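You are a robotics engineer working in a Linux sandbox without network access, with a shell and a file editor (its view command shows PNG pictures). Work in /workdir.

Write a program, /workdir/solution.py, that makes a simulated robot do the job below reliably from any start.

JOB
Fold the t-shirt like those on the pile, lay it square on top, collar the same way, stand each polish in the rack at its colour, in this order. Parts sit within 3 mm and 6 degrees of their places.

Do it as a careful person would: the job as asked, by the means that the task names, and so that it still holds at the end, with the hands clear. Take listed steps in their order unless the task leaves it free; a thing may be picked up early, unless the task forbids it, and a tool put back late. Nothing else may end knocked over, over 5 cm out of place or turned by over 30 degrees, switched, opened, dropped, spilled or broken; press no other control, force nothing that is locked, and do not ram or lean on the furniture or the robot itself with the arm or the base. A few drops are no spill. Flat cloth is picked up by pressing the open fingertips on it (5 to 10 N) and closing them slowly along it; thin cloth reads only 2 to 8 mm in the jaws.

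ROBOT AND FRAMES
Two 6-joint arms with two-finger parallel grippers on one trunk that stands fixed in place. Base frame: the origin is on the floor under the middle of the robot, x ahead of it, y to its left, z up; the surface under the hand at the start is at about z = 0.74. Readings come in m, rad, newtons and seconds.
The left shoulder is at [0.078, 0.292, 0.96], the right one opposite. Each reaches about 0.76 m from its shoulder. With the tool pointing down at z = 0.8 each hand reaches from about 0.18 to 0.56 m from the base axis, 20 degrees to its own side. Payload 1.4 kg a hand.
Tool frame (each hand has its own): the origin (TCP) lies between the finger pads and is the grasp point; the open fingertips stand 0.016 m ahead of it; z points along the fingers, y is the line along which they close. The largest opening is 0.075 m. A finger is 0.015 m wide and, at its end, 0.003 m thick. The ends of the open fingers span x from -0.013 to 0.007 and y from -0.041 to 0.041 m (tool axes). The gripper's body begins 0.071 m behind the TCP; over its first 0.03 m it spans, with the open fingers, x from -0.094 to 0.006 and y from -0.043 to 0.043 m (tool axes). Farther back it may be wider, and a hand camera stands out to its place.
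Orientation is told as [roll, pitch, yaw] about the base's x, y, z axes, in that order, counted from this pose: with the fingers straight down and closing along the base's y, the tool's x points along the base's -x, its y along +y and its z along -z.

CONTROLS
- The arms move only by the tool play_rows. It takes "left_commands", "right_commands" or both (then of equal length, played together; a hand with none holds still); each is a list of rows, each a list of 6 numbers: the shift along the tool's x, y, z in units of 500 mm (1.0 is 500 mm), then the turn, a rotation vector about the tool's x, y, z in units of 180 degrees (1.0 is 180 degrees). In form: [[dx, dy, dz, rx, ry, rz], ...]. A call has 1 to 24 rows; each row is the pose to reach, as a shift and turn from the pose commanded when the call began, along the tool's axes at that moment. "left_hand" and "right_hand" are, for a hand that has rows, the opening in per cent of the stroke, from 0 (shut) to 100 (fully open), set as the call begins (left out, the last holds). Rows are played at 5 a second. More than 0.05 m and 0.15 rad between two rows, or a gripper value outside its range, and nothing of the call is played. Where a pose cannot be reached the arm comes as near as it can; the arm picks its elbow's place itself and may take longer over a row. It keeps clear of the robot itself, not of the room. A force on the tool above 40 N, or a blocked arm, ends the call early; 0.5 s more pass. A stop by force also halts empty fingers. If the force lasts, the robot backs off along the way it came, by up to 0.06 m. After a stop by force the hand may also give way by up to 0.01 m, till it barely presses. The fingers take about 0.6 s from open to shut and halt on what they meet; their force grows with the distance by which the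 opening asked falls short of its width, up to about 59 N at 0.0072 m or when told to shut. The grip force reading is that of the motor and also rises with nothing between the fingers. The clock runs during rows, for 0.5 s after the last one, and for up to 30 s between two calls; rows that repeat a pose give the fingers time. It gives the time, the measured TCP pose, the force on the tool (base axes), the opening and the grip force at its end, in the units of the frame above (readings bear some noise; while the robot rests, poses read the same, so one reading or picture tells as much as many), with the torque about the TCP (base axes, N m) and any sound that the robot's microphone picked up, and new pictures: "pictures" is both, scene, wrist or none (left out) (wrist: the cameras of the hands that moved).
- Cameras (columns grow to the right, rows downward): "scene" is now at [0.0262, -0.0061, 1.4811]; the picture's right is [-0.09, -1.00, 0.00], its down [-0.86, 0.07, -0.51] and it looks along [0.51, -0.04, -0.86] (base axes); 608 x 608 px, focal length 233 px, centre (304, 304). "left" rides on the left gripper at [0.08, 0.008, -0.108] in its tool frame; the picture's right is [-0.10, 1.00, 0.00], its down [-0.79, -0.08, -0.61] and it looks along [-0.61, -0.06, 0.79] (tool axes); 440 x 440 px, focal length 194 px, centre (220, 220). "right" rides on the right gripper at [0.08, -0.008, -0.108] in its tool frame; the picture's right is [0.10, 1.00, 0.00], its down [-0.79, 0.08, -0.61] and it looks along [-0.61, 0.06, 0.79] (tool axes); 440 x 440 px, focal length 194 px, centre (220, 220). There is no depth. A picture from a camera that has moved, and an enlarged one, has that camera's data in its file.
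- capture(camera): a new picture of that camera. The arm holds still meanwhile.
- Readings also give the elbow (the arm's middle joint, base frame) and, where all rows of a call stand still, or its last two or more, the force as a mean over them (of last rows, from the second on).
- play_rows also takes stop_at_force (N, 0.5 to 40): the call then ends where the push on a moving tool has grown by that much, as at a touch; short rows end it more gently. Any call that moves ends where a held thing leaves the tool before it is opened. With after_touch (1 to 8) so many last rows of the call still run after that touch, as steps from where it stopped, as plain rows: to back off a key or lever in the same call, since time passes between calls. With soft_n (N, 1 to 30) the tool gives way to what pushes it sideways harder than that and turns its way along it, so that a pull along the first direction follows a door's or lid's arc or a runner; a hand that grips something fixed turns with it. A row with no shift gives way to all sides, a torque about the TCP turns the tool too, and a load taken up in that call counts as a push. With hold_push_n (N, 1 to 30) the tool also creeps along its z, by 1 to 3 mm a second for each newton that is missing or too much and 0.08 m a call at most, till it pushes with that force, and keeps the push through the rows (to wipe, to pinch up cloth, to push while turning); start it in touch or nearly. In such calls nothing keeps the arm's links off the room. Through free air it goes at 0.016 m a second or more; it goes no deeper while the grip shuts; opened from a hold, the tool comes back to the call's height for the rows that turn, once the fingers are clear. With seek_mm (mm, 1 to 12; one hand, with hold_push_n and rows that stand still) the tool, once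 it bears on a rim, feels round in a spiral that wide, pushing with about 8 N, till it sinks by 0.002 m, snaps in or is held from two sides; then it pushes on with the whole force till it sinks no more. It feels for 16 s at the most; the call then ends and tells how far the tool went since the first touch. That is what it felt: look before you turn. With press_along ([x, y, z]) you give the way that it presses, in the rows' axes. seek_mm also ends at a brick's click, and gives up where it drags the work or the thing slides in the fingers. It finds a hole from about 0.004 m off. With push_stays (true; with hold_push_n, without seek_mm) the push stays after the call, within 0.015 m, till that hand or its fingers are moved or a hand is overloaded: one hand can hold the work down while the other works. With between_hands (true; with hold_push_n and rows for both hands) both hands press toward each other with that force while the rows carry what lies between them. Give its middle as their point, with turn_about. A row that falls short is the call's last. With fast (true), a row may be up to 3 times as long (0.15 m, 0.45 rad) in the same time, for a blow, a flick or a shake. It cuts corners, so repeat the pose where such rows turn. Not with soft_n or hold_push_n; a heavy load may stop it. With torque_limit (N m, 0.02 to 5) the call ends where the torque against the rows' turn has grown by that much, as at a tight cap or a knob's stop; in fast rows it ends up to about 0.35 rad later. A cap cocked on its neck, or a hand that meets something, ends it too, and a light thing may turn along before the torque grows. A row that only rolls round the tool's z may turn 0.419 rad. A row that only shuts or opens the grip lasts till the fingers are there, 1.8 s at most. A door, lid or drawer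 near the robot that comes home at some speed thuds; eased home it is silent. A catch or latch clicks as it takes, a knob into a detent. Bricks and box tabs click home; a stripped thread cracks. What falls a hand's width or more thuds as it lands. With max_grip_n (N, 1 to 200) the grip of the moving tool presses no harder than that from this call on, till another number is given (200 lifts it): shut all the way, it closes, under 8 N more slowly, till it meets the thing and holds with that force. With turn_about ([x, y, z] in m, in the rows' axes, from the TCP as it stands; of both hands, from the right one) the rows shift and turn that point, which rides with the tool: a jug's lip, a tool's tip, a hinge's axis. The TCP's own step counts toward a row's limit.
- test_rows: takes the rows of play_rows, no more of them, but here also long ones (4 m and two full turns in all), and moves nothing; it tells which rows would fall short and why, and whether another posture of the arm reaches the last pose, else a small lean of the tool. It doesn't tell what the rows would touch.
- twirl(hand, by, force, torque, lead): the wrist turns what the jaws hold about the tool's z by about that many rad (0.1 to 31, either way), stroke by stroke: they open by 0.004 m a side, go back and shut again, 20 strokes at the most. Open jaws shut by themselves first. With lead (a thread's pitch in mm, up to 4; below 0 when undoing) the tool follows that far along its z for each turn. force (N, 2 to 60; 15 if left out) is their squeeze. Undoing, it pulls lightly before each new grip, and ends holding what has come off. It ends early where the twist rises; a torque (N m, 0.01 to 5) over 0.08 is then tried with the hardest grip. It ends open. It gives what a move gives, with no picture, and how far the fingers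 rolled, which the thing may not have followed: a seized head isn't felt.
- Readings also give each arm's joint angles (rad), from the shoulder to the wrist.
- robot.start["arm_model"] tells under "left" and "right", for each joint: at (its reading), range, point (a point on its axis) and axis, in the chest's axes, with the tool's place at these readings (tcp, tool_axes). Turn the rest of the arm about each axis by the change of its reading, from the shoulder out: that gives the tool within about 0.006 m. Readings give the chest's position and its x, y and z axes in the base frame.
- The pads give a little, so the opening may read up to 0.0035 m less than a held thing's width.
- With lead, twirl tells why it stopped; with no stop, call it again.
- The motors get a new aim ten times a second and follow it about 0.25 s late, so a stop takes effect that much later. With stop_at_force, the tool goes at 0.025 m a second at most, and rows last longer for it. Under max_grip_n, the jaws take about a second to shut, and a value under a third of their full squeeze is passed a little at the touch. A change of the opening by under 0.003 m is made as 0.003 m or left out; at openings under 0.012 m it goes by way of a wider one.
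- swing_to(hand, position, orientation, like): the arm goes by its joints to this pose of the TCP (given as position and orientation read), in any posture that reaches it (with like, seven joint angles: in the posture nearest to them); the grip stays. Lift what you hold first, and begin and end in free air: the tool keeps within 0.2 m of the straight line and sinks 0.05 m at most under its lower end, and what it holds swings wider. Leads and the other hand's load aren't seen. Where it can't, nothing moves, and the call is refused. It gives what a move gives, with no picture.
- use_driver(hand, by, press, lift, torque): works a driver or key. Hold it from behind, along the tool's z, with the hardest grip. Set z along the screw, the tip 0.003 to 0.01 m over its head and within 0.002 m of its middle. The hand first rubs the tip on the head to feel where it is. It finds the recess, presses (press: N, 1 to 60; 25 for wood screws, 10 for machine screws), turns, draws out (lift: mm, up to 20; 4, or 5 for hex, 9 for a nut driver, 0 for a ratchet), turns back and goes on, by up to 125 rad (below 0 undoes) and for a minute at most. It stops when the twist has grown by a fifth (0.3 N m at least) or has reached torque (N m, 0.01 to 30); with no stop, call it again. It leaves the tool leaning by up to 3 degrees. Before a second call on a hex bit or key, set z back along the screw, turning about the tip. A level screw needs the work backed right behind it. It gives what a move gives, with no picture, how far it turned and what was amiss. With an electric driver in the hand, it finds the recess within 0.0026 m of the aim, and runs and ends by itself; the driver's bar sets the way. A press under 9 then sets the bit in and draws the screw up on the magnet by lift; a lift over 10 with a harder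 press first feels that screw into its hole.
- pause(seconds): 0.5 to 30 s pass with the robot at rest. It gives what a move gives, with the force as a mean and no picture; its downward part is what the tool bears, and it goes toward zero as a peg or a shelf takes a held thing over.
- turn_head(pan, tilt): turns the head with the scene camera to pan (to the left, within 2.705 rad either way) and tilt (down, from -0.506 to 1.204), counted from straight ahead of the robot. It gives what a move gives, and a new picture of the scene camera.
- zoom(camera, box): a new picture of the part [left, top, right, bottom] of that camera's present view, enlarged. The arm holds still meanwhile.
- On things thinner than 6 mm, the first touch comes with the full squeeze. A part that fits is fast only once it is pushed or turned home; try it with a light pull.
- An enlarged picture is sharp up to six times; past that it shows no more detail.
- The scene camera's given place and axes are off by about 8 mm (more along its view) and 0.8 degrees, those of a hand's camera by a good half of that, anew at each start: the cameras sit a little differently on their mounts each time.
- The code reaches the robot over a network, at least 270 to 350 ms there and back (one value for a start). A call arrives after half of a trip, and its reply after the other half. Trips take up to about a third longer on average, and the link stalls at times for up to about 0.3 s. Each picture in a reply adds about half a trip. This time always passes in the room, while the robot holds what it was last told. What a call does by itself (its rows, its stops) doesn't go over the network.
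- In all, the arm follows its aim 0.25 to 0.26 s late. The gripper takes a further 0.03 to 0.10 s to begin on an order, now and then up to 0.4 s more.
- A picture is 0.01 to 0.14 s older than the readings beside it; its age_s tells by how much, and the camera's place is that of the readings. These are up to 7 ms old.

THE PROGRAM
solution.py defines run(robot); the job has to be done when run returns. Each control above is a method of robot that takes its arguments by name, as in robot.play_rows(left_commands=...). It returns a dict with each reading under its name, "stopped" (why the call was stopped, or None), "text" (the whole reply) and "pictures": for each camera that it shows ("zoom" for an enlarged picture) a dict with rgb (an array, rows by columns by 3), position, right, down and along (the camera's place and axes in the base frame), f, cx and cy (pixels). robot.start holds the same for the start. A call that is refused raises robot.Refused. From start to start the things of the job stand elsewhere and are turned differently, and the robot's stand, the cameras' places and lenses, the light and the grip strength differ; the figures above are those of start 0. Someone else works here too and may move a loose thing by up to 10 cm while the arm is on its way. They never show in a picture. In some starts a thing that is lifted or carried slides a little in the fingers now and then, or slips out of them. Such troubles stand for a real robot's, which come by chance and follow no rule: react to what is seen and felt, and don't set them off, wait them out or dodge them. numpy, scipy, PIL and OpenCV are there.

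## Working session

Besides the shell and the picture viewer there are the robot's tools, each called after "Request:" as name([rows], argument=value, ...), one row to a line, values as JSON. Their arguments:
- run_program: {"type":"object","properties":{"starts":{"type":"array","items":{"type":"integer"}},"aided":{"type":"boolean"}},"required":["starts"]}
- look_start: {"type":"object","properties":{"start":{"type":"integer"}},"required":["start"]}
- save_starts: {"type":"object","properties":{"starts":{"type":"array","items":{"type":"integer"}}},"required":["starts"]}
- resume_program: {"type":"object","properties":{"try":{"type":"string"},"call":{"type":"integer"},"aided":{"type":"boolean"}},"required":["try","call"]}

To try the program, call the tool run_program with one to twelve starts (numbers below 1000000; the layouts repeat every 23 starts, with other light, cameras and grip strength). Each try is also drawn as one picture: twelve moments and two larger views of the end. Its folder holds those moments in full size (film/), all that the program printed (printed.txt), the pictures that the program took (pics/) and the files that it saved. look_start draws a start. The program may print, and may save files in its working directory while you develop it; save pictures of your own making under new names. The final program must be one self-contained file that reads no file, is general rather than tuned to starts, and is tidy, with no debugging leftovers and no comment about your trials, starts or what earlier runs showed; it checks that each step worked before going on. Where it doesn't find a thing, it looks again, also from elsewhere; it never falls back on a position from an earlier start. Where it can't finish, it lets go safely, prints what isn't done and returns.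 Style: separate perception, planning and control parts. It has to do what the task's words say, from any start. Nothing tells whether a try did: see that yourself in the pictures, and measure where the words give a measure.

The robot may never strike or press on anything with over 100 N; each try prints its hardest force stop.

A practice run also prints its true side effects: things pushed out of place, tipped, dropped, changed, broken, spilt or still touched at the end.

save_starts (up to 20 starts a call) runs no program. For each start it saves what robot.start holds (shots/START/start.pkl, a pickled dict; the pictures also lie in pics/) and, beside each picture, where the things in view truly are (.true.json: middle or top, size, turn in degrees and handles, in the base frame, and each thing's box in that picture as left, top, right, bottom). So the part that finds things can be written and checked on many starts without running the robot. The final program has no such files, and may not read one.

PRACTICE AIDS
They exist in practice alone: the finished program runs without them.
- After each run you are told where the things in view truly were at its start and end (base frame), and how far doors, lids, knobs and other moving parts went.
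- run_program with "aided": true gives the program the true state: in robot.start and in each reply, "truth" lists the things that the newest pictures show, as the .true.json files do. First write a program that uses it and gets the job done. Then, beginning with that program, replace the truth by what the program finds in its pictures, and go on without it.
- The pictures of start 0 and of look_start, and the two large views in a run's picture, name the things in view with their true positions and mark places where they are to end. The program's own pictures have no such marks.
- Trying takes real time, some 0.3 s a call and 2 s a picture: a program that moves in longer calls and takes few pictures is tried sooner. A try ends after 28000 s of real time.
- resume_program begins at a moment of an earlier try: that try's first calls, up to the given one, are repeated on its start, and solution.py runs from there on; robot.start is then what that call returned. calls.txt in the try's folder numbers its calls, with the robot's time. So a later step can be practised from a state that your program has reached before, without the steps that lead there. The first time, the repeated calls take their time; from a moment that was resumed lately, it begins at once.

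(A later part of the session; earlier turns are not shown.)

View /workdir/m.png

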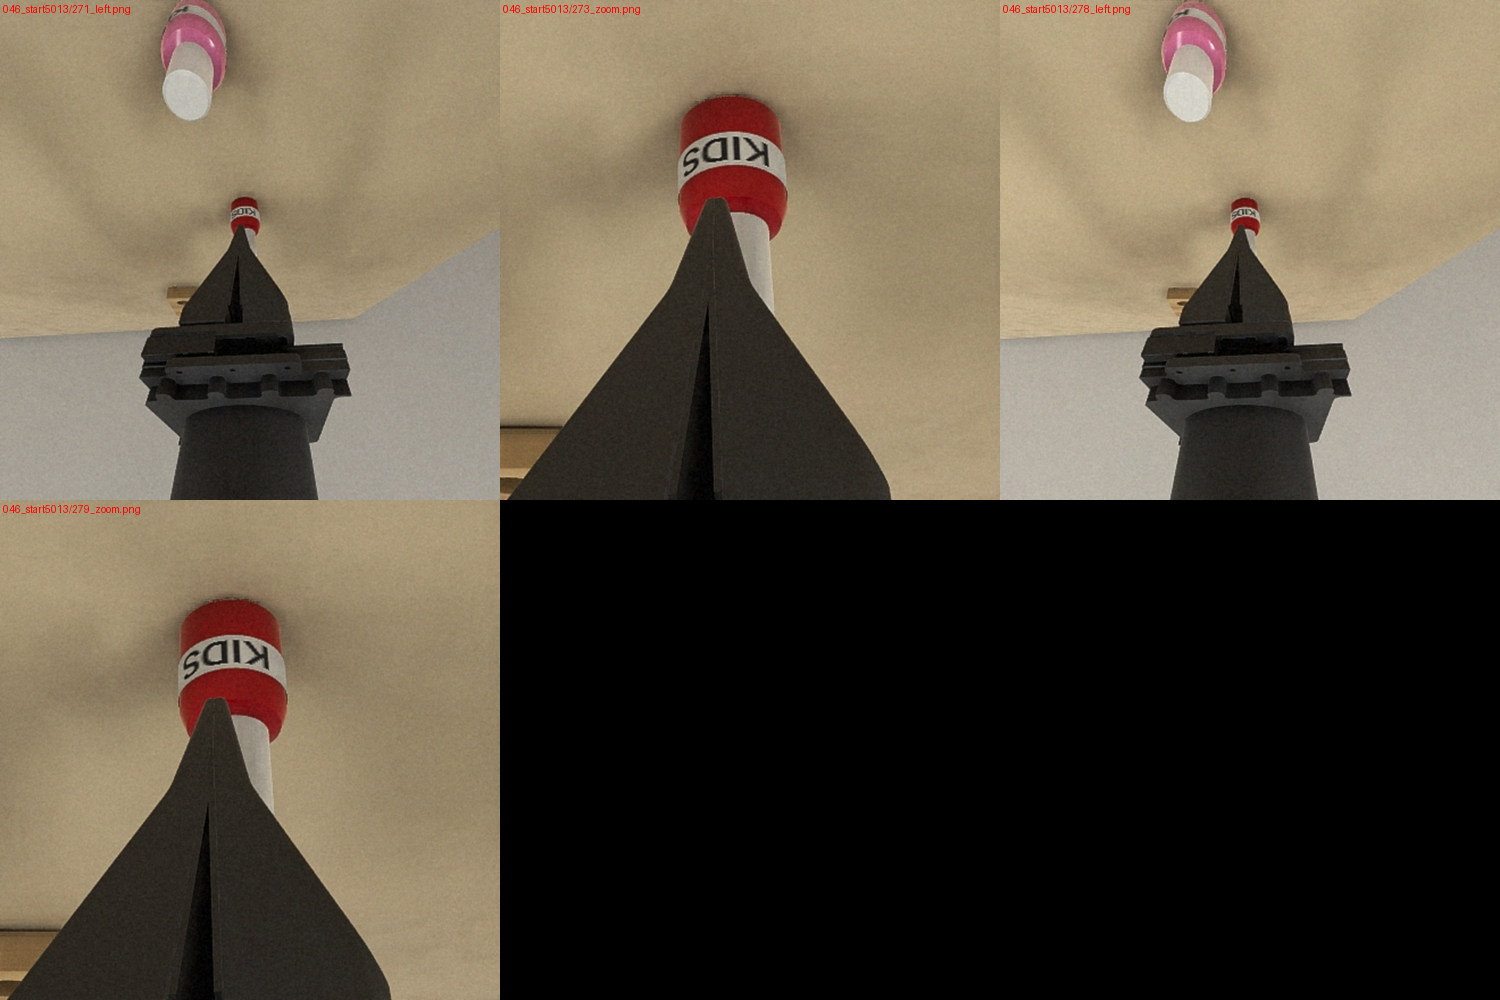

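```bash
cd /workdir && sed -n 150,254p src/a_geometry.py; sed -n 262,305p src/b_perception.py; grep -h -A1 -E "^CAL left" runs/04[34]*/log.txt | grep CAL | cut -c10-
```

```text
    return waist + height * UP + reach * radial + axes @ HAND, axes


def arm_bend(stance):
    """Span from shoulder to forearm's end, the upper arm's slant and the wrist's pitch (rad)."""
    _, reach, height, lean, _, _ = stance
    out = reach - WRIST_LINK * np.sin(lean) - SHOULDER_OUT
    up = height + WRIST_LINK * np.cos(lean)
    span = np.hypot(out, up)
    cosine = (UPPER_ARM ** 2 + span ** 2 - FOREARM ** 2) / (2 * UPPER_ARM * span)
    slant = np.arctan2(out, up) - np.arccos(np.clip(cosine, -1, 1))
    rise = np.arctan2(up - UPPER_ARM * np.cos(slant), out - UPPER_ARM * np.sin(slant))
    return span, slant, WRIST_ZERO - lean + rise


def joint_axes(waist, pose):
    """A point and a direction for each joint's axis, from the shoulder out."""
    stance = posture(waist, *pose)
    swing, reach, height, lean, _, _ = stance
    slant = arm_bend(stance)[1]
    radial = np.array([np.cos(swing), np.sin(swing), 0.0])
    across = np.array([-radial[1], radial[0], 0.0])
    shoulder = waist + SHOULDER_OUT * radial
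    elbow = shoulder + UPPER_ARM * (np.sin(slant) * radial + np.cos(slant) * UP)
    wrist = waist + height * UP + reach * radial
    link = np.sin(lean) * radial - np.cos(lean) * UP
    return (np.array([waist, shoulder, elbow, wrist - WRIST_LINK * link, wrist, wrist]),
            np.array([UP, across, across, across, np.cross(link, across), pose[1][:, 2]]))


def bent(pose, joints, turns):
    """The pose after each of the joints has turned by so much (rad)."""
    place, axes = pose
    rotations = Rotation.from_rotvec(joints[1] * turns[:, None]).as_matrix()
    for point, rotation in zip(joints[0][::-1], rotations[::-1]):
        place, axes = point + rotation @ (place - point), rotation @ axes
    return place, axes


class Arm:
    """What an arm can reach, and how its true poses differ from those that it reads.

    error holds the six joints' offsets, a shift of the whole arm, its droop with reach, and the
    shift and turn of the camera on its mount. short is how far the fingertips stand back from
    where that puts them, which only a touch can tell.
    """
    ERROR_SPREAD = np.array([0.012] * 3 + [0.05] * 3 + [0.015, 0.015, 0.008, 0.012] + [0.003] * 3 + [0.005] * 3)
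    USUAL_DROOP = 0.02

    def __init__(self, hand, error=np.zeros(16)):
        self.hand, self.error, self.short = hand, error, 0.0
        self.waist = WAIST[hand] + error[6:9]

    def offsets(self, joints):
        reach = length((joints[0][3] - joints[0][0])[:2])
        return self.error[:6] + self.error[9] * (reach - 0.35) * np.eye(6)[1]

    def true(self, reading):
        pose = reading[0] + self.error[6:9], reading[1]
        joints = joint_axes(self.waist, pose)
        return backed(bent(pose, joints, self.offsets(joints)), self.short)

    def reading(self, pose):
        pose = backed(pose, -self.short)
        joints = joint_axes(self.waist, pose)
        place, axes = bent(pose, joints, -self.offsets(joints))
        return place - self.error[6:9], axes

    def camera_error(self, reading, lens):
        """Shift and turn from where the hand camera is said to be to where it is."""
        place, axes = backed(self.true(reading), -self.short)
        true_lens = place + axes @ (reading[1].T @ (lens - reading[0]) + self.error[10:13])
        return np.r_[true_lens - lens, turn_between(reading[1], turned(axes, axes @ self.error[13:]))]

    def bearing(self, place):
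        return bearing(np.asarray(place)[..., :2] - self.waist[:2])

    def reaches(self, place, axes, span_limit=0.5):
        stance = posture(self.waist, place, axes)
        span, _, pitch = arm_bend(stance)
        lens = place + axes @ LENS
        return ((span < span_limit) & (span > 0.17) & (abs(pitch) < 1.42) & (abs(stance[4]) < 1.4)
                & (abs(stance[5]) < 2.02 - abs(self.error[5])) & (lens[..., 2] > TABLE + 0.032)
                & ~at_plate(*np.moveaxis(lens, -1, 0)))

    def nearest(self, place, axes, span_limit=0.5, level=False):
        """The reachable pose at a place that is tilted least from the axes wanted; if asked, with level jaws."""
        place, best = np.asarray(place, float), np.zeros(2)
        if not self.reaches(place, axes, span_limit):
            for step, count in ((6.0, 20), (1.0, 12)):
                steps = step * np.arange(-count, count + 1)
                tilts = best + (np.outer(steps, unit(bearing(axes[:, 1]) + 90)) if level
                                else np.stack(np.meshgrid(steps, steps), -1).reshape(-1, 2))
                tilts = tilts[self.reaches(place, tilted(axes, tilts), span_limit)]
                if not len(tilts):
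                    raise Trouble(f"the {self.hand} hand cannot reach {np.round(place, 2)}")
                best = tilts[length(tilts).argmin()]
        return place, tilted(axes, best)

    def pressing(self, pose, force, contact=None):
        """The pose to aim at so that the soft arm, held up at pose, bears with force (N) on a contact or its tips."""
        points, axes = joints = joint_axes(self.waist, pose)
        levers = (pose[0] if contact is None else contact) - points
        return bent(pose, joints, (np.cross(levers, force) * axes).sum(1) / STIFFNESS)

    def distance(self, xy):
        return ndimage.map_coordinates(self.distances, ((xy - self.corner) / self.STEP).T, order=1, mode="nearest")


def green_edge(picture):
    """Pixels where green cloth borders on something light, to a fraction of a pixel."""
    green = cv2.GaussianBlur(greenness(picture.rgb), (0, 0), 0.8) - 0.22
    dark = cv2.dilate((picture.rgb[..., 1] < 0.33).astype(np.uint8), np.ones((7, 7), np.uint8))
    light = cv2.dilate((picture.rgb[..., 0] > 0.6).astype(np.uint8), np.ones((7, 7), np.uint8))
    pixels = []
    for down, right in ((1, 0), (0, 1)):
        here, there = green[:-1, :-1], green[down:green.shape[0] - 1 + down, right:green.shape[1] - 1 + right]
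        rows, columns = np.nonzero((here * there < 0) & (light > dark)[:-1, :-1])
        share = here[rows, columns] / (here[rows, columns] - there[rows, columns])
        pixels.append(np.c_[columns + right * share, rows + down * share])
    return np.concatenate(pixels)


def calibrated(hand, views, target):
    """The arm's errors, from pairs of its reading and its camera's picture of the target."""
    edges = []
    for _, picture in views:
        pixels = green_edge(picture)
        pixels = pixels[picture.rays(pixels)[:, 2] < -0.3]
        edges.append(pixels[::max(1, len(pixels) // 250)])
    usual = Arm.USUAL_DROOP * np.eye(16)[9]

    def misses(error):
        arm, found = Arm(hand, error), []
        for (reading, picture), pixels in zip(views, edges):
            picture = picture.corrected(arm.camera_error(reading, picture.position))
            places = picture.on_level(pixels, CLOTH_TOP)
            found.append(target.distance(places) / (0.001 + 0.008 * length(places - picture.position[:2])))
        return np.concatenate(found)

    def residuals(error, scale):
        off = misses(error)
        return np.r_[0.25 * off / np.sqrt(1 + (off / scale) ** 2), (error - usual) / Arm.ERROR_SPREAD]

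    error = usual
    for scale in (20, 8, 3, 1.2):
        error = optimize.least_squares(residuals, error, args=(scale,), x_scale=Arm.ERROR_SPREAD, max_nfev=8).x
    return Arm(hand, error), np.mean(abs(misses(error)) < 1.5)

0.82930200414651 [ 0.2 -0.  -0.1 -1.8  0.3  1.1] [-13.  -1.   1.  21.   1.  -1.  -6.  -2.  -2.   1.]
0.7307142857142858 [-0.2 -0.1 -0.2 -0.1 -1.3 -1.4] [ 1. 10.  0. 21.  3. -3. -5.  1. -1.  1.]
0.8422190201729106 [-0.6 -0.4 -0.1  1.2  0.5 -0.1] [ 8.  5. -6. 19. -0.  2. -1. -1. -1. -1.]
0.7684659090909091 [ 0.4  0.3  0.3  2.4 -2.5  1.1] [11.  9. -5. 21.  4.  3. -2. -2. -1. -1.]
0.722010662604722 [-0.1 -0.1 -0.   1.5  1.4 -4. ] [ 1.  4.  1. 20.  5.  3. -4. -3.  3. -2.]
0.7988422575976846 [-0.1  0.2  0.2  2.9 -0.8 -2.3] [ 15.   8. -11.  18.  -0.  -3.   2.   0.   0.   1.]
0.7471751412429378 [ 0.3 -0.  -0.1 -1.7  0.3  0.1] [-13.   3.   0.  23.   1.   1.  -4.  -2.  -5.  -0.]
0.8284145504461222 [-0.3 -0.3 -0.1  0.8 -0.7 -0.8] [ 6.  7. -8. 19. -1. -2.  1.  1. -2.  0.]
0.8306165839829908 [-0.1 -0.1 -0.   1.8  2.2 -3.5] [ 0. -1. -5. 22. -2.  3.  2. -1. -1. -2.]
0.7482369534555712 [-0.2  0.1  0.2  2.1  1.8 -2.2] [ 5.  2. -2. 19. -3.  2. -2. -4. -6. -1.]
0.7807332854061826 [ 0.   0.3  0.3  4.1  1.1 -2. ] [14.  4. -6. 20.  1.  4. -1. -5. -1. -2.]
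0.779020979020979 [ 0.7 -0.   0.1  3.1 -2.1 -3.3] [ 7.  7. -6. 17. -1. -2.  1. -0. -1.  0.]
0.7317567567567568 [-0.3 -0.2 -0.1  1.7  0.6  0.3] [ 5.  7.  0. 22.  1.  2. -2. -1. -4. -1.]
0.7324530924252953 [ 0.2  0.2  0.3  2.7 -2.4 -4. ] [13. 14. -6. 21. -1.  6. -1. -4. -4. -3.]
0.8592162554426706 [-0.6 -0.5 -0.1  1.5  0.4 -0.2] [ 9.  5. -7. 19. -0.  2.  0. -1. -0. -1.]
0.8184300341296928 [-0.3 -0.3 -0.   0.7 -0.7 -0.8] [ 7.  7. -7. 20. -1. -2.  1.  1. -2.  0.]
0.8404411764705882 [-0.7 -0.3 -0.1 -0.5  0.5 -0.7] [ 1.  6. -6. 19.  1.  2. -0. -2. -1. -1.]
0.8681718863801894 [-0.1  0.2  0.2  0.8 -1.2  1.8] [ 9.  3. -2. 23. -2.  2. -0. -4. -4. -1.]
0.8607221812822402 [ 0.2 -0.  -0.   0.6 -0.7 -1. ] [-1.  5. -7. 20.  1.  0.  1. -1. -0. -0.]
0.8225165562913908 [-0.1  0.1  0.1 -2.1 -0.2  0.8] [-6.  4. -0. 22.  3.  3. -3. -5. -2. -1.]
0.774800868935554 [-0.3  0.2 -0.  -0.6 -0.6 -1.2] [ 1.  8.  4. 24.  0. -0. -7. -1. -8. -0.]
0.8056872037914692 [-0.6 -0.3 -0.1  1.2  0.2 -0.1] [ 9.  7. -5. 19.  1. -2. -3.  0. -0.  1.]
0.7346938775510204 [ 0.2  0.1  0.2  2.6 -2.6  0.3] [ 15.   8. -10.  20.  -8.   3.   5.  -3.  -5.  -1.]
0.7849538679914834 [-0.3 -0.1  0.   1.2  1.4 -4.6] [ 2.  6. -1. 20.  1.  3. -5. -1. -6. -2.]
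```

```bash
cd /workdir; ls; cmp solution.py sol045.py && echo same; cat src/e_polish.py
```

```text
__pycache__
a.txt
b.txt
cal.pkl
cal.py
crop.py
e1.py
e2.py
e3.py
e4.py
e5.py
e6.py
e7.py
e8.py
ed.py
f1.py
f2.py
f3.py
f4.py
f5.py
f6.py
f7.py
fake.py
final.py
grid.py
hang.py
hp.py
keys.py
kin.py
lay.py
lib0.py
lib1.py
lk.py
m.png
m0.png
m1.png
m_a_slid.png
m_a_strip.png
m_b_packet.png
m_b_staged.png
m_c_end.png
m_c_mid.png
m_d_nudge.png
mk.sh
mkcal.py
mkfinal.sh
mont.py
p025.pkl
p1.py
pc.py
pd.py
pf.py
pics
piles.pkl
pl.py
po.py
pushes.pkl
runs
rv.py
shots
sights.pkl
sol023.py
sol025.py
sol026.py
sol031.py
sol034.py
sol036.py
sol037.py
sol038.py
sol039.py
sol045.py
solution.py
src
src_023
src_030
src_031
src_034
src_036
src_037
src_038
src_039
src_044
src_045
start0
summ.py
surv.py
surveys.pkl
sv2.py
t1.py
t10.py
t11.py
t12.py
t13.py
t14.py
t15.py
t16.py
t17.py
t18.py
t19.py
t2.py
t20.py
t21.py
t22.py
t23.py
t3.py
t30.py
t31.py
t32.py
t33.py
t34.py
t35.py
t4.py
t4.txt
t40.py
t41.py
t42.py
t43.py
t44.py
t45.py
t46.py
t47.py
t48.py
t49.py
t5.py
t50.py
t51.py
t52.py
t53.py
t54.py
t55.py
t56.py
t57.py
t58.py
t59.py
t6.py
t60.py
t61.py
t62.py
t63.py
t64.py
t65.py
t7.py
t8.py
t9.py
tr.py
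tv.py
wristfit.pkl
ws.py
x1.py
x10.py
x11.py
x12.py
x13.py
x2.py
x3.py
x4.py
x5.py
x6.py
x7.py
x8.py
x9.py
same


class Racker:
    """Moves the polishes with the left hand. Each is known by the number of its hole."""
    SQUEEZE, SHIRT_REACH = 40, 0.18

    def __init__(self, arms, head):
        self.arms, self.head = arms, head
        self.rack = self.colours = self.reacher = None
        self.feet, self.seated, self.levels = {}, set(), []

    def views(self):
        """Pictures of the polishes' side of the table, the head's and then the hand's, while they are asked for."""
        self.arms.park("left")
        yield from self.head.looks(POLISH_AREA[0].origin, 0.36)
        for place, heading in POLISH_VIEWS:
            yield self.arms.look("left", self.arms.models["left"].nearest(place, attitude(heading)))

    def take_stock(self, picture, rack):
        if self.colours is None:
            self.colours = rack.colours
        self.rack, self.reacher = rack, Reacher(self.arms.models["left"], rack)
        self.feet = bottles_by_colour(picture, rack, self.colours)
        if len(self.feet) == len(HOLES):
            self.seated = {hole for hole in self.seated if rack.covers(self.feet[hole])}
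        self.feet.update({hole: rack.seats[hole] for hole in self.seated})
        log('SURVEY', self.rack.frame, self.rack.likeness, self.seated, {int(h): f.round(3) for h, f in self.feet.items()})  #DBG

    def survey(self):
        """Finds the rack and the bottles. It looks on till all are in the rack, or one is seen or held that is not."""
        found = False
        for picture in self.views():
            rack = Rack(picture, self.rack and self.rack.frame)
            if rack.likeness > 0.45:
                self.take_stock(picture, rack)
                found = True
                if len(self.seated) == len(HOLES) or len(self.feet) + self.holding() > len(self.seated):
                    break
        if not found:
            raise Trouble("the rack is not in sight")

    def others(self, hole):
        return [foot for other, foot in self.feet.items() if other != hole]

    def holding(self):
        return 0.01 < self.arms.gap("left") < 0.018

    def see_bottle(self, guess, reaches):
        """A picture from the hand's camera, a bottle's pose within reach of a guess, and the share found of it."""
        picture = self.arms.look("left")
        bottle, _ = fit_bottle(picture, guess, reaches)
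        close_up = self.arms.close_up("left", bottle[0] + 0.022 * UP, 0.035)
        keep('see', self, picture, close=close_up, guess=guess, first=bottle, reaches=reaches, tool=self.arms.pose('left'), truth=self.arms.reply.get('truth'))  #DBG
        return picture, *refit_bottle(close_up, bottle)

    def take(self, hole, move):
        """Picks a bottle up by its cap. Gives how it sits in the hand, or None if it was not there."""
        foot = self.feet[hole]
        pose = Reacher.pose(foot, move.pick, move.lean)
        self.arms.travel({"left": raised(pose, Reacher.CARRY)}, {"left": raised(pose, 0.04)}, opening=Reacher.OPENING)
        _, bottle, share = self.see_bottle((foot, np.eye(3)), (0.022, 0.022, 0))
        log('PRE', hole, (1000 * (bottle[0] - foot)).round(1), round(share, 2))  #DBG
        if share > 0.42:
            pose = Reacher.pose(bottle[0] + Reacher.GRIP_HEIGHT * (bottle[1][:, 2] - UP), move.pick, move.lean)
            self.arms.follow({"left": [raised(pose, 0.02), raised(pose, -0.001)]}, 0.012)
            if not self.arms.stay(["left"], opening=0.0, max_grip_n=self.SQUEEZE):
                self.arms.stay(["left"], opening=0.0)
        load = Load(self.arms.pose("left"), bottle)
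        if not self.holding():
            self.arms.stay(["left"], opening=Reacher.OPENING)
        self.arms.follow({"left": [raised(pose, Reacher.CARRY)]}, 0.02)
        return load if self.holding() else None

    def bring(self, load, move, height):
        """Carries the bottle till it hangs at a height over its goal. Gives the tool's axes there."""
        pose = load.hand(move.goal, Reacher.pose(move.goal, move.put, move.lean)[1])
        self.arms.travel({"left": raised(pose, Reacher.CARRY)}, {"left": raised(pose, height)})
        return pose[1]

    def sight(self, load):
        """A picture from the hand's camera, and how the bottle sits in the hand now."""
        picture, bottle, share = self.see_bottle(load.bottle(self.arms.pose("left")), (0.012, 0.012, 0.012))
        log('HELD', round(share, 2), 'moved', (1000 * (bottle[0] - load.bottle(self.arms.pose('left'))[0])).round(1), 'tilt', np.degrees(bottle[1][:2, 2]).round(1))  #DBG
        return picture, Load(self.arms.pose("left"), bottle) if share > 0.4 else load

    def let_go(self):
        here = self.arms.pose("left")
        self.arms.follow({"left": [raised(here, -0.004)] * 2})
        self.arms.stay(["left"], 2, opening=Reacher.RELEASE)
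        self.arms.follow({"left": [raised(here, 0.03), raised(here, Reacher.CARRY)]}, 0.016)

    def set_down(self, load, move):
        """Stands the bottle on the table."""
        axes = self.bring(load, move, 0.02)
        _, load = self.sight(load)
        pose = load.hand(move.goal, load.upright(axes))
        self.arms.follow({"left": [pose] + [self.reacher.arm.pressing(pose, -1.5 * UP, move.goal)] * 2}, 0.006)
        log('SET', (1000 * (load.bottle(self.arms.pose('left'))[0] - move.goal)).round(1))  #DBG
        self.let_go()

    def sight_hole(self, picture, hole, load):
        """The middle of a hole's rim as the hand's camera sees it, or None.
        The rack's level is best known from the first sightings, when no bottles hid it."""
        hand = self.arms.pose("left")
        guess = flat_pose(self.rack.frame, np.mean(self.levels[:3] or [RACK_TOP]))
        rack, share = fit_rack(picture, guess, hiding(hand, [load.bottle(hand)[0]] + self.others(hole)),
                               0.0015 if self.levels else 0.0075)
        log('SIGHT', hole, 'rack', (1000 * (rack[0] - guess[0])).round(1), round(share, 2)); SHOTS[-1].update(rack_pose=rack, hole=hole)  #DBG
        if share < 0.5:
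            return None
        rim = rim_of(rack, hole)
        if share > 0.7:
            self.levels.append(rim[2])
        level = np.mean(self.levels[:3] or [rim[2]])
        log('LEVEL', round(1000 * (level - rim[2]), 1))  #DBG
        return at_height(picture.on_level(picture.pixels(rim), level), level)

    def work_in(self, load, aim, axes, direction):
        """One try at the hole. Gives how far past and how far below the aim the bottle's foot ends."""
        def foot_after(poses):
            self.arms.follow({"left": [(place + off / 2, turn) for place, turn in poses]})
            foot = load.bottle(self.arms.pose("left"))[0] - aim
            log('STAGE', len(poses), (1000 * np.r_[Frame((0, 0), direction).to_local(foot), foot[2]]).round(1))  #DBG
            return foot[:2] @ unit(direction), -foot[2]

        scoop = load.scoop(self.reacher.arm, aim, axes, direction)
        off = self.arms.settle("left", scoop.above)
        past, depth = foot_after(scoop.gentle)
        if depth < 0.004:
            past, depth = foot_after(scoop.harder)
        return foot_after(scoop.righting) if depth > 0.002 else (past, depth)

    def insert(self, hole, load, move):
        """Works the bottle into its hole and lets go. If its foot slides on over the rack's top, the next try is
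        aimed shorter. If it does not go in at all, it is lifted clear and kept hold of."""
        axes, onward = self.bring(load, move, 0.032), 0.0
        for direction in move.put + 180 + np.array([0, 0, 40, -40, 0]):
            if not self.holding():
                break
            picture, load = self.sight(load)
            rim, axes = self.sight_hole(picture, hole, load), load.upright(axes)
            if rim is None:
                break
            past, depth = self.work_in(load, rim + at_height(onward * unit(direction), 0.0), axes, direction)
            if self.holding() and depth > (0.0048 if past < 0.005 else 0.006):
                log('TRY IN')  #DBG
                self.let_go()
                self.seated.add(hole)
                return
            log('TRY RIM')  #DBG
            onward = np.clip(onward + 0.005 - past, -0.004, 0.002)
            out = [raised(self.arms.pose("left"), 0.014), load.hand(rim + 0.022 * UP, axes)]
            self.arms.follow({"left": out}, 0.008)
        self.arms.follow({"left": [load.hand(move.goal + Reacher.CARRY * UP, axes)]}, 0.02)

    def put_back(self, hole, load, move):
        """Stands a bottle that did not go in on the table again."""
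        self.survey()
        spot = self.reacher.free_spot(move.goal, self.others(hole))
        self.set_down(load, move._replace(goal=spot, put=self.reacher.arm.bearing(spot)))

    def move_aside(self, hole):
        """Takes a bottle to a free spot. Tells whether there was a way."""
        spot = self.reacher.free_spot(self.feet[hole], self.others(hole))
        move = self.reacher.move(self.feet[hole], spot, self.others(hole))
        log('ASIDE', hole, move)  #DBG
        load = move and self.take(hole, move)
        if load:
            self.set_down(load, move)
        return bool(move)

    def clear_the_way(self):
        """Stands aside the bottles that the shirt would sweep over."""
        for _ in range(2 * len(HOLES)):
            self.survey()
            near = [hole for hole, foot in self.feet.items()
                    if foot[1] < self.SHIRT_REACH and not self.rack.covers(foot)]
            if not any(self.move_aside(hole) for hole in sorted(near, key=lambda hole: self.feet[hole][0])):
                return

    def fill(self):
        """Fills the rack from its far side on."""
        tries = collections.Counter()
        while True:
            self.survey()
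            waiting = [hole for hole in self.feet if hole not in self.seated and tries[hole] < 3]
            if not waiting:
                break
            waiting.sort(key=lambda hole: -length(self.rack.seats[hole] - self.reacher.arm.waist))
            moves = ((hole, self.reacher.move(self.feet[hole], self.rack.seats[hole], self.others(hole)))
                     for hole in waiting)
            hole, move = next((pair for pair in moves if pair[1]), (min(waiting, key=tries.__getitem__), None))
            log('MOVE', hole, move)  #DBG
            tries[hole] += 1
            if move is None:
                self.move_aside(hole)
            elif load := self.take(hole, move):
                self.insert(hole, load, move)
                if self.holding():
                    self.put_back(hole, load, move)
        if len(self.seated) < len(HOLES):
            raise Trouble(f"only {len(self.seated)} of {len(HOLES)} polishes stand in the rack")
```

```bash
cd /workdir; python3 rv.py end '045_*'; cat rv.py; cat tr.py
```

```text
# rectified top views of the pile from the right camera (as laid / at the end), aligned on the print
import sys,glob,json,os,numpy as np,cv2,importlib
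from PIL import Image, ImageDraw
S=importlib.import_module('sol039')
def load(f):
    d=json.load(open(f[:-3]+'json')); d['rgb']=np.array(Image.open(f).convert('RGB')); return d
def views(d):
    P=sorted(f for f in glob.glob(d+'/pics/*.png'))
    names=[os.path.basename(f)[4:-4] for f in P]
    R=[i for i,n in enumerate(names) if n=='right'][6:]
    last=R[-1]
    # first right picture after the last pair of head zooms that precede a right picture
    laid=[i for i in R if names[i-1]=='zoom' and names[i-2]=='zoom'][-1]
    return P[laid],P[last],P[[i for i,n in enumerate(names) if n=='zoom'][0]],P[R[0]-0]
def top(f,z=0.797):
    d=load(f); col=np.percentile(d['rgb'].reshape(-1,3),85,axis=0); p=S.Picture(d,1.0)
    return p
if __name__=='__main__':
    ims=[]
    for d in sorted(sum([glob.glob('runs/'+a) for a in sys.argv[2:]],[])):
        laid,last,z0,_=views(d)
        f=laid if sys.argv[1]=='laid' else last
        dz=load(z0); sc=load(sorted(glob.glob(d+'/pics/*_scene.png'))[1]); pz=S.Picture(dz,S.table_colour(sc)).corrected(S.head_camera_error(S.Picture(sc,S.table_colour(sc))))
        sh=S.Shirt(pz,S.find_garment(pz,(0.5,-0.14),(0.36,0.4),S.CLOTH_TOP))
        col=S.table_colour(load(sorted(glob.glob(d+'/pics/*_right.png'))[1]))
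        p=S.Picture(load(f),col)
        c=p.position[:2]
        fr=S.PileMark(sh.pattern,S.LAID_TOP,S.LAID_PRINT).find(p,S.Frame(c,0),0.2,180) or S.Frame(c,0)
        r=0.2; g=fr.to_base(np.stack(np.mgrid[r:-r:400j,r:-r:400j],-1))
        im=np.clip(np.nan_to_num(p.colours(S.at_height(g,0.795)))*[230,200,160],0,255).astype(np.uint8).copy()
        for a in(-1,1):
            for b in(-1,1): cv2.circle(im,(int(200-b*107.5),int(200-a*122)),2,(255,0,0),-1)
        I=Image.fromarray(im); ImageDraw.Draw(I).text((3,3),d[5:]+' '+os.path.basename(f),fill=(255,0,0)); ims.append(I)
    M=Image.new('RGB',(400*min(4,len(ims)),400*((len(ims)+3)//4)))
    for k,I in enumerate(ims): M.paste(I,(k%4*400,k//4*400))
    M.save('m.png')
import numpy as np
D={3036:([0.466,-0.561],[0.586,-0.559],[0.478,-0.565],-85),3037:([0.418,-0.562],[0.531,-0.601],[0.42,-0.566],-106),3038:([0.405,-0.549],[0.523,-0.573],[0.415,-0.558],-96),3039:([0.443,-0.6],[0.559,-0.626],[0.441,-0.594],-98),3040:([0.429,-0.611],[0.54,-0.655],[0.435,-0.614],-107),3041:([0.439,-0.569],[0.529,-0.652],[0.45,-0.571],-118),3042:([0.395,-0.552],[0.503,-0.608],[0.403,-0.56],-109),3043:([0.399,-0.55],[0.514,-0.522],[0.413,-0.555],-69),3044:([0.437,-0.611],[0.552,-0.622],[0.444,-0.617],-90),3045:([0.52,-0.568],[0.624,-0.631],[0.52,-0.575],-113),3046:([0.45,-0.489],[0.566,-0.469],[0.458,-0.491],-79),3047:([0.477,-0.571],[0.586,-0.511],[0.482,-0.572],-54)}
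for k,(c,n,p,a) in D.items():
    a=np.radians(a+90); R=np.array([[np.cos(a),np.sin(a)],[-np.sin(a),np.cos(a)]])
    print(k,(1000*R@(np.array(c)-p)).round(),(1000*R@(np.array(n)-p)).round())
```

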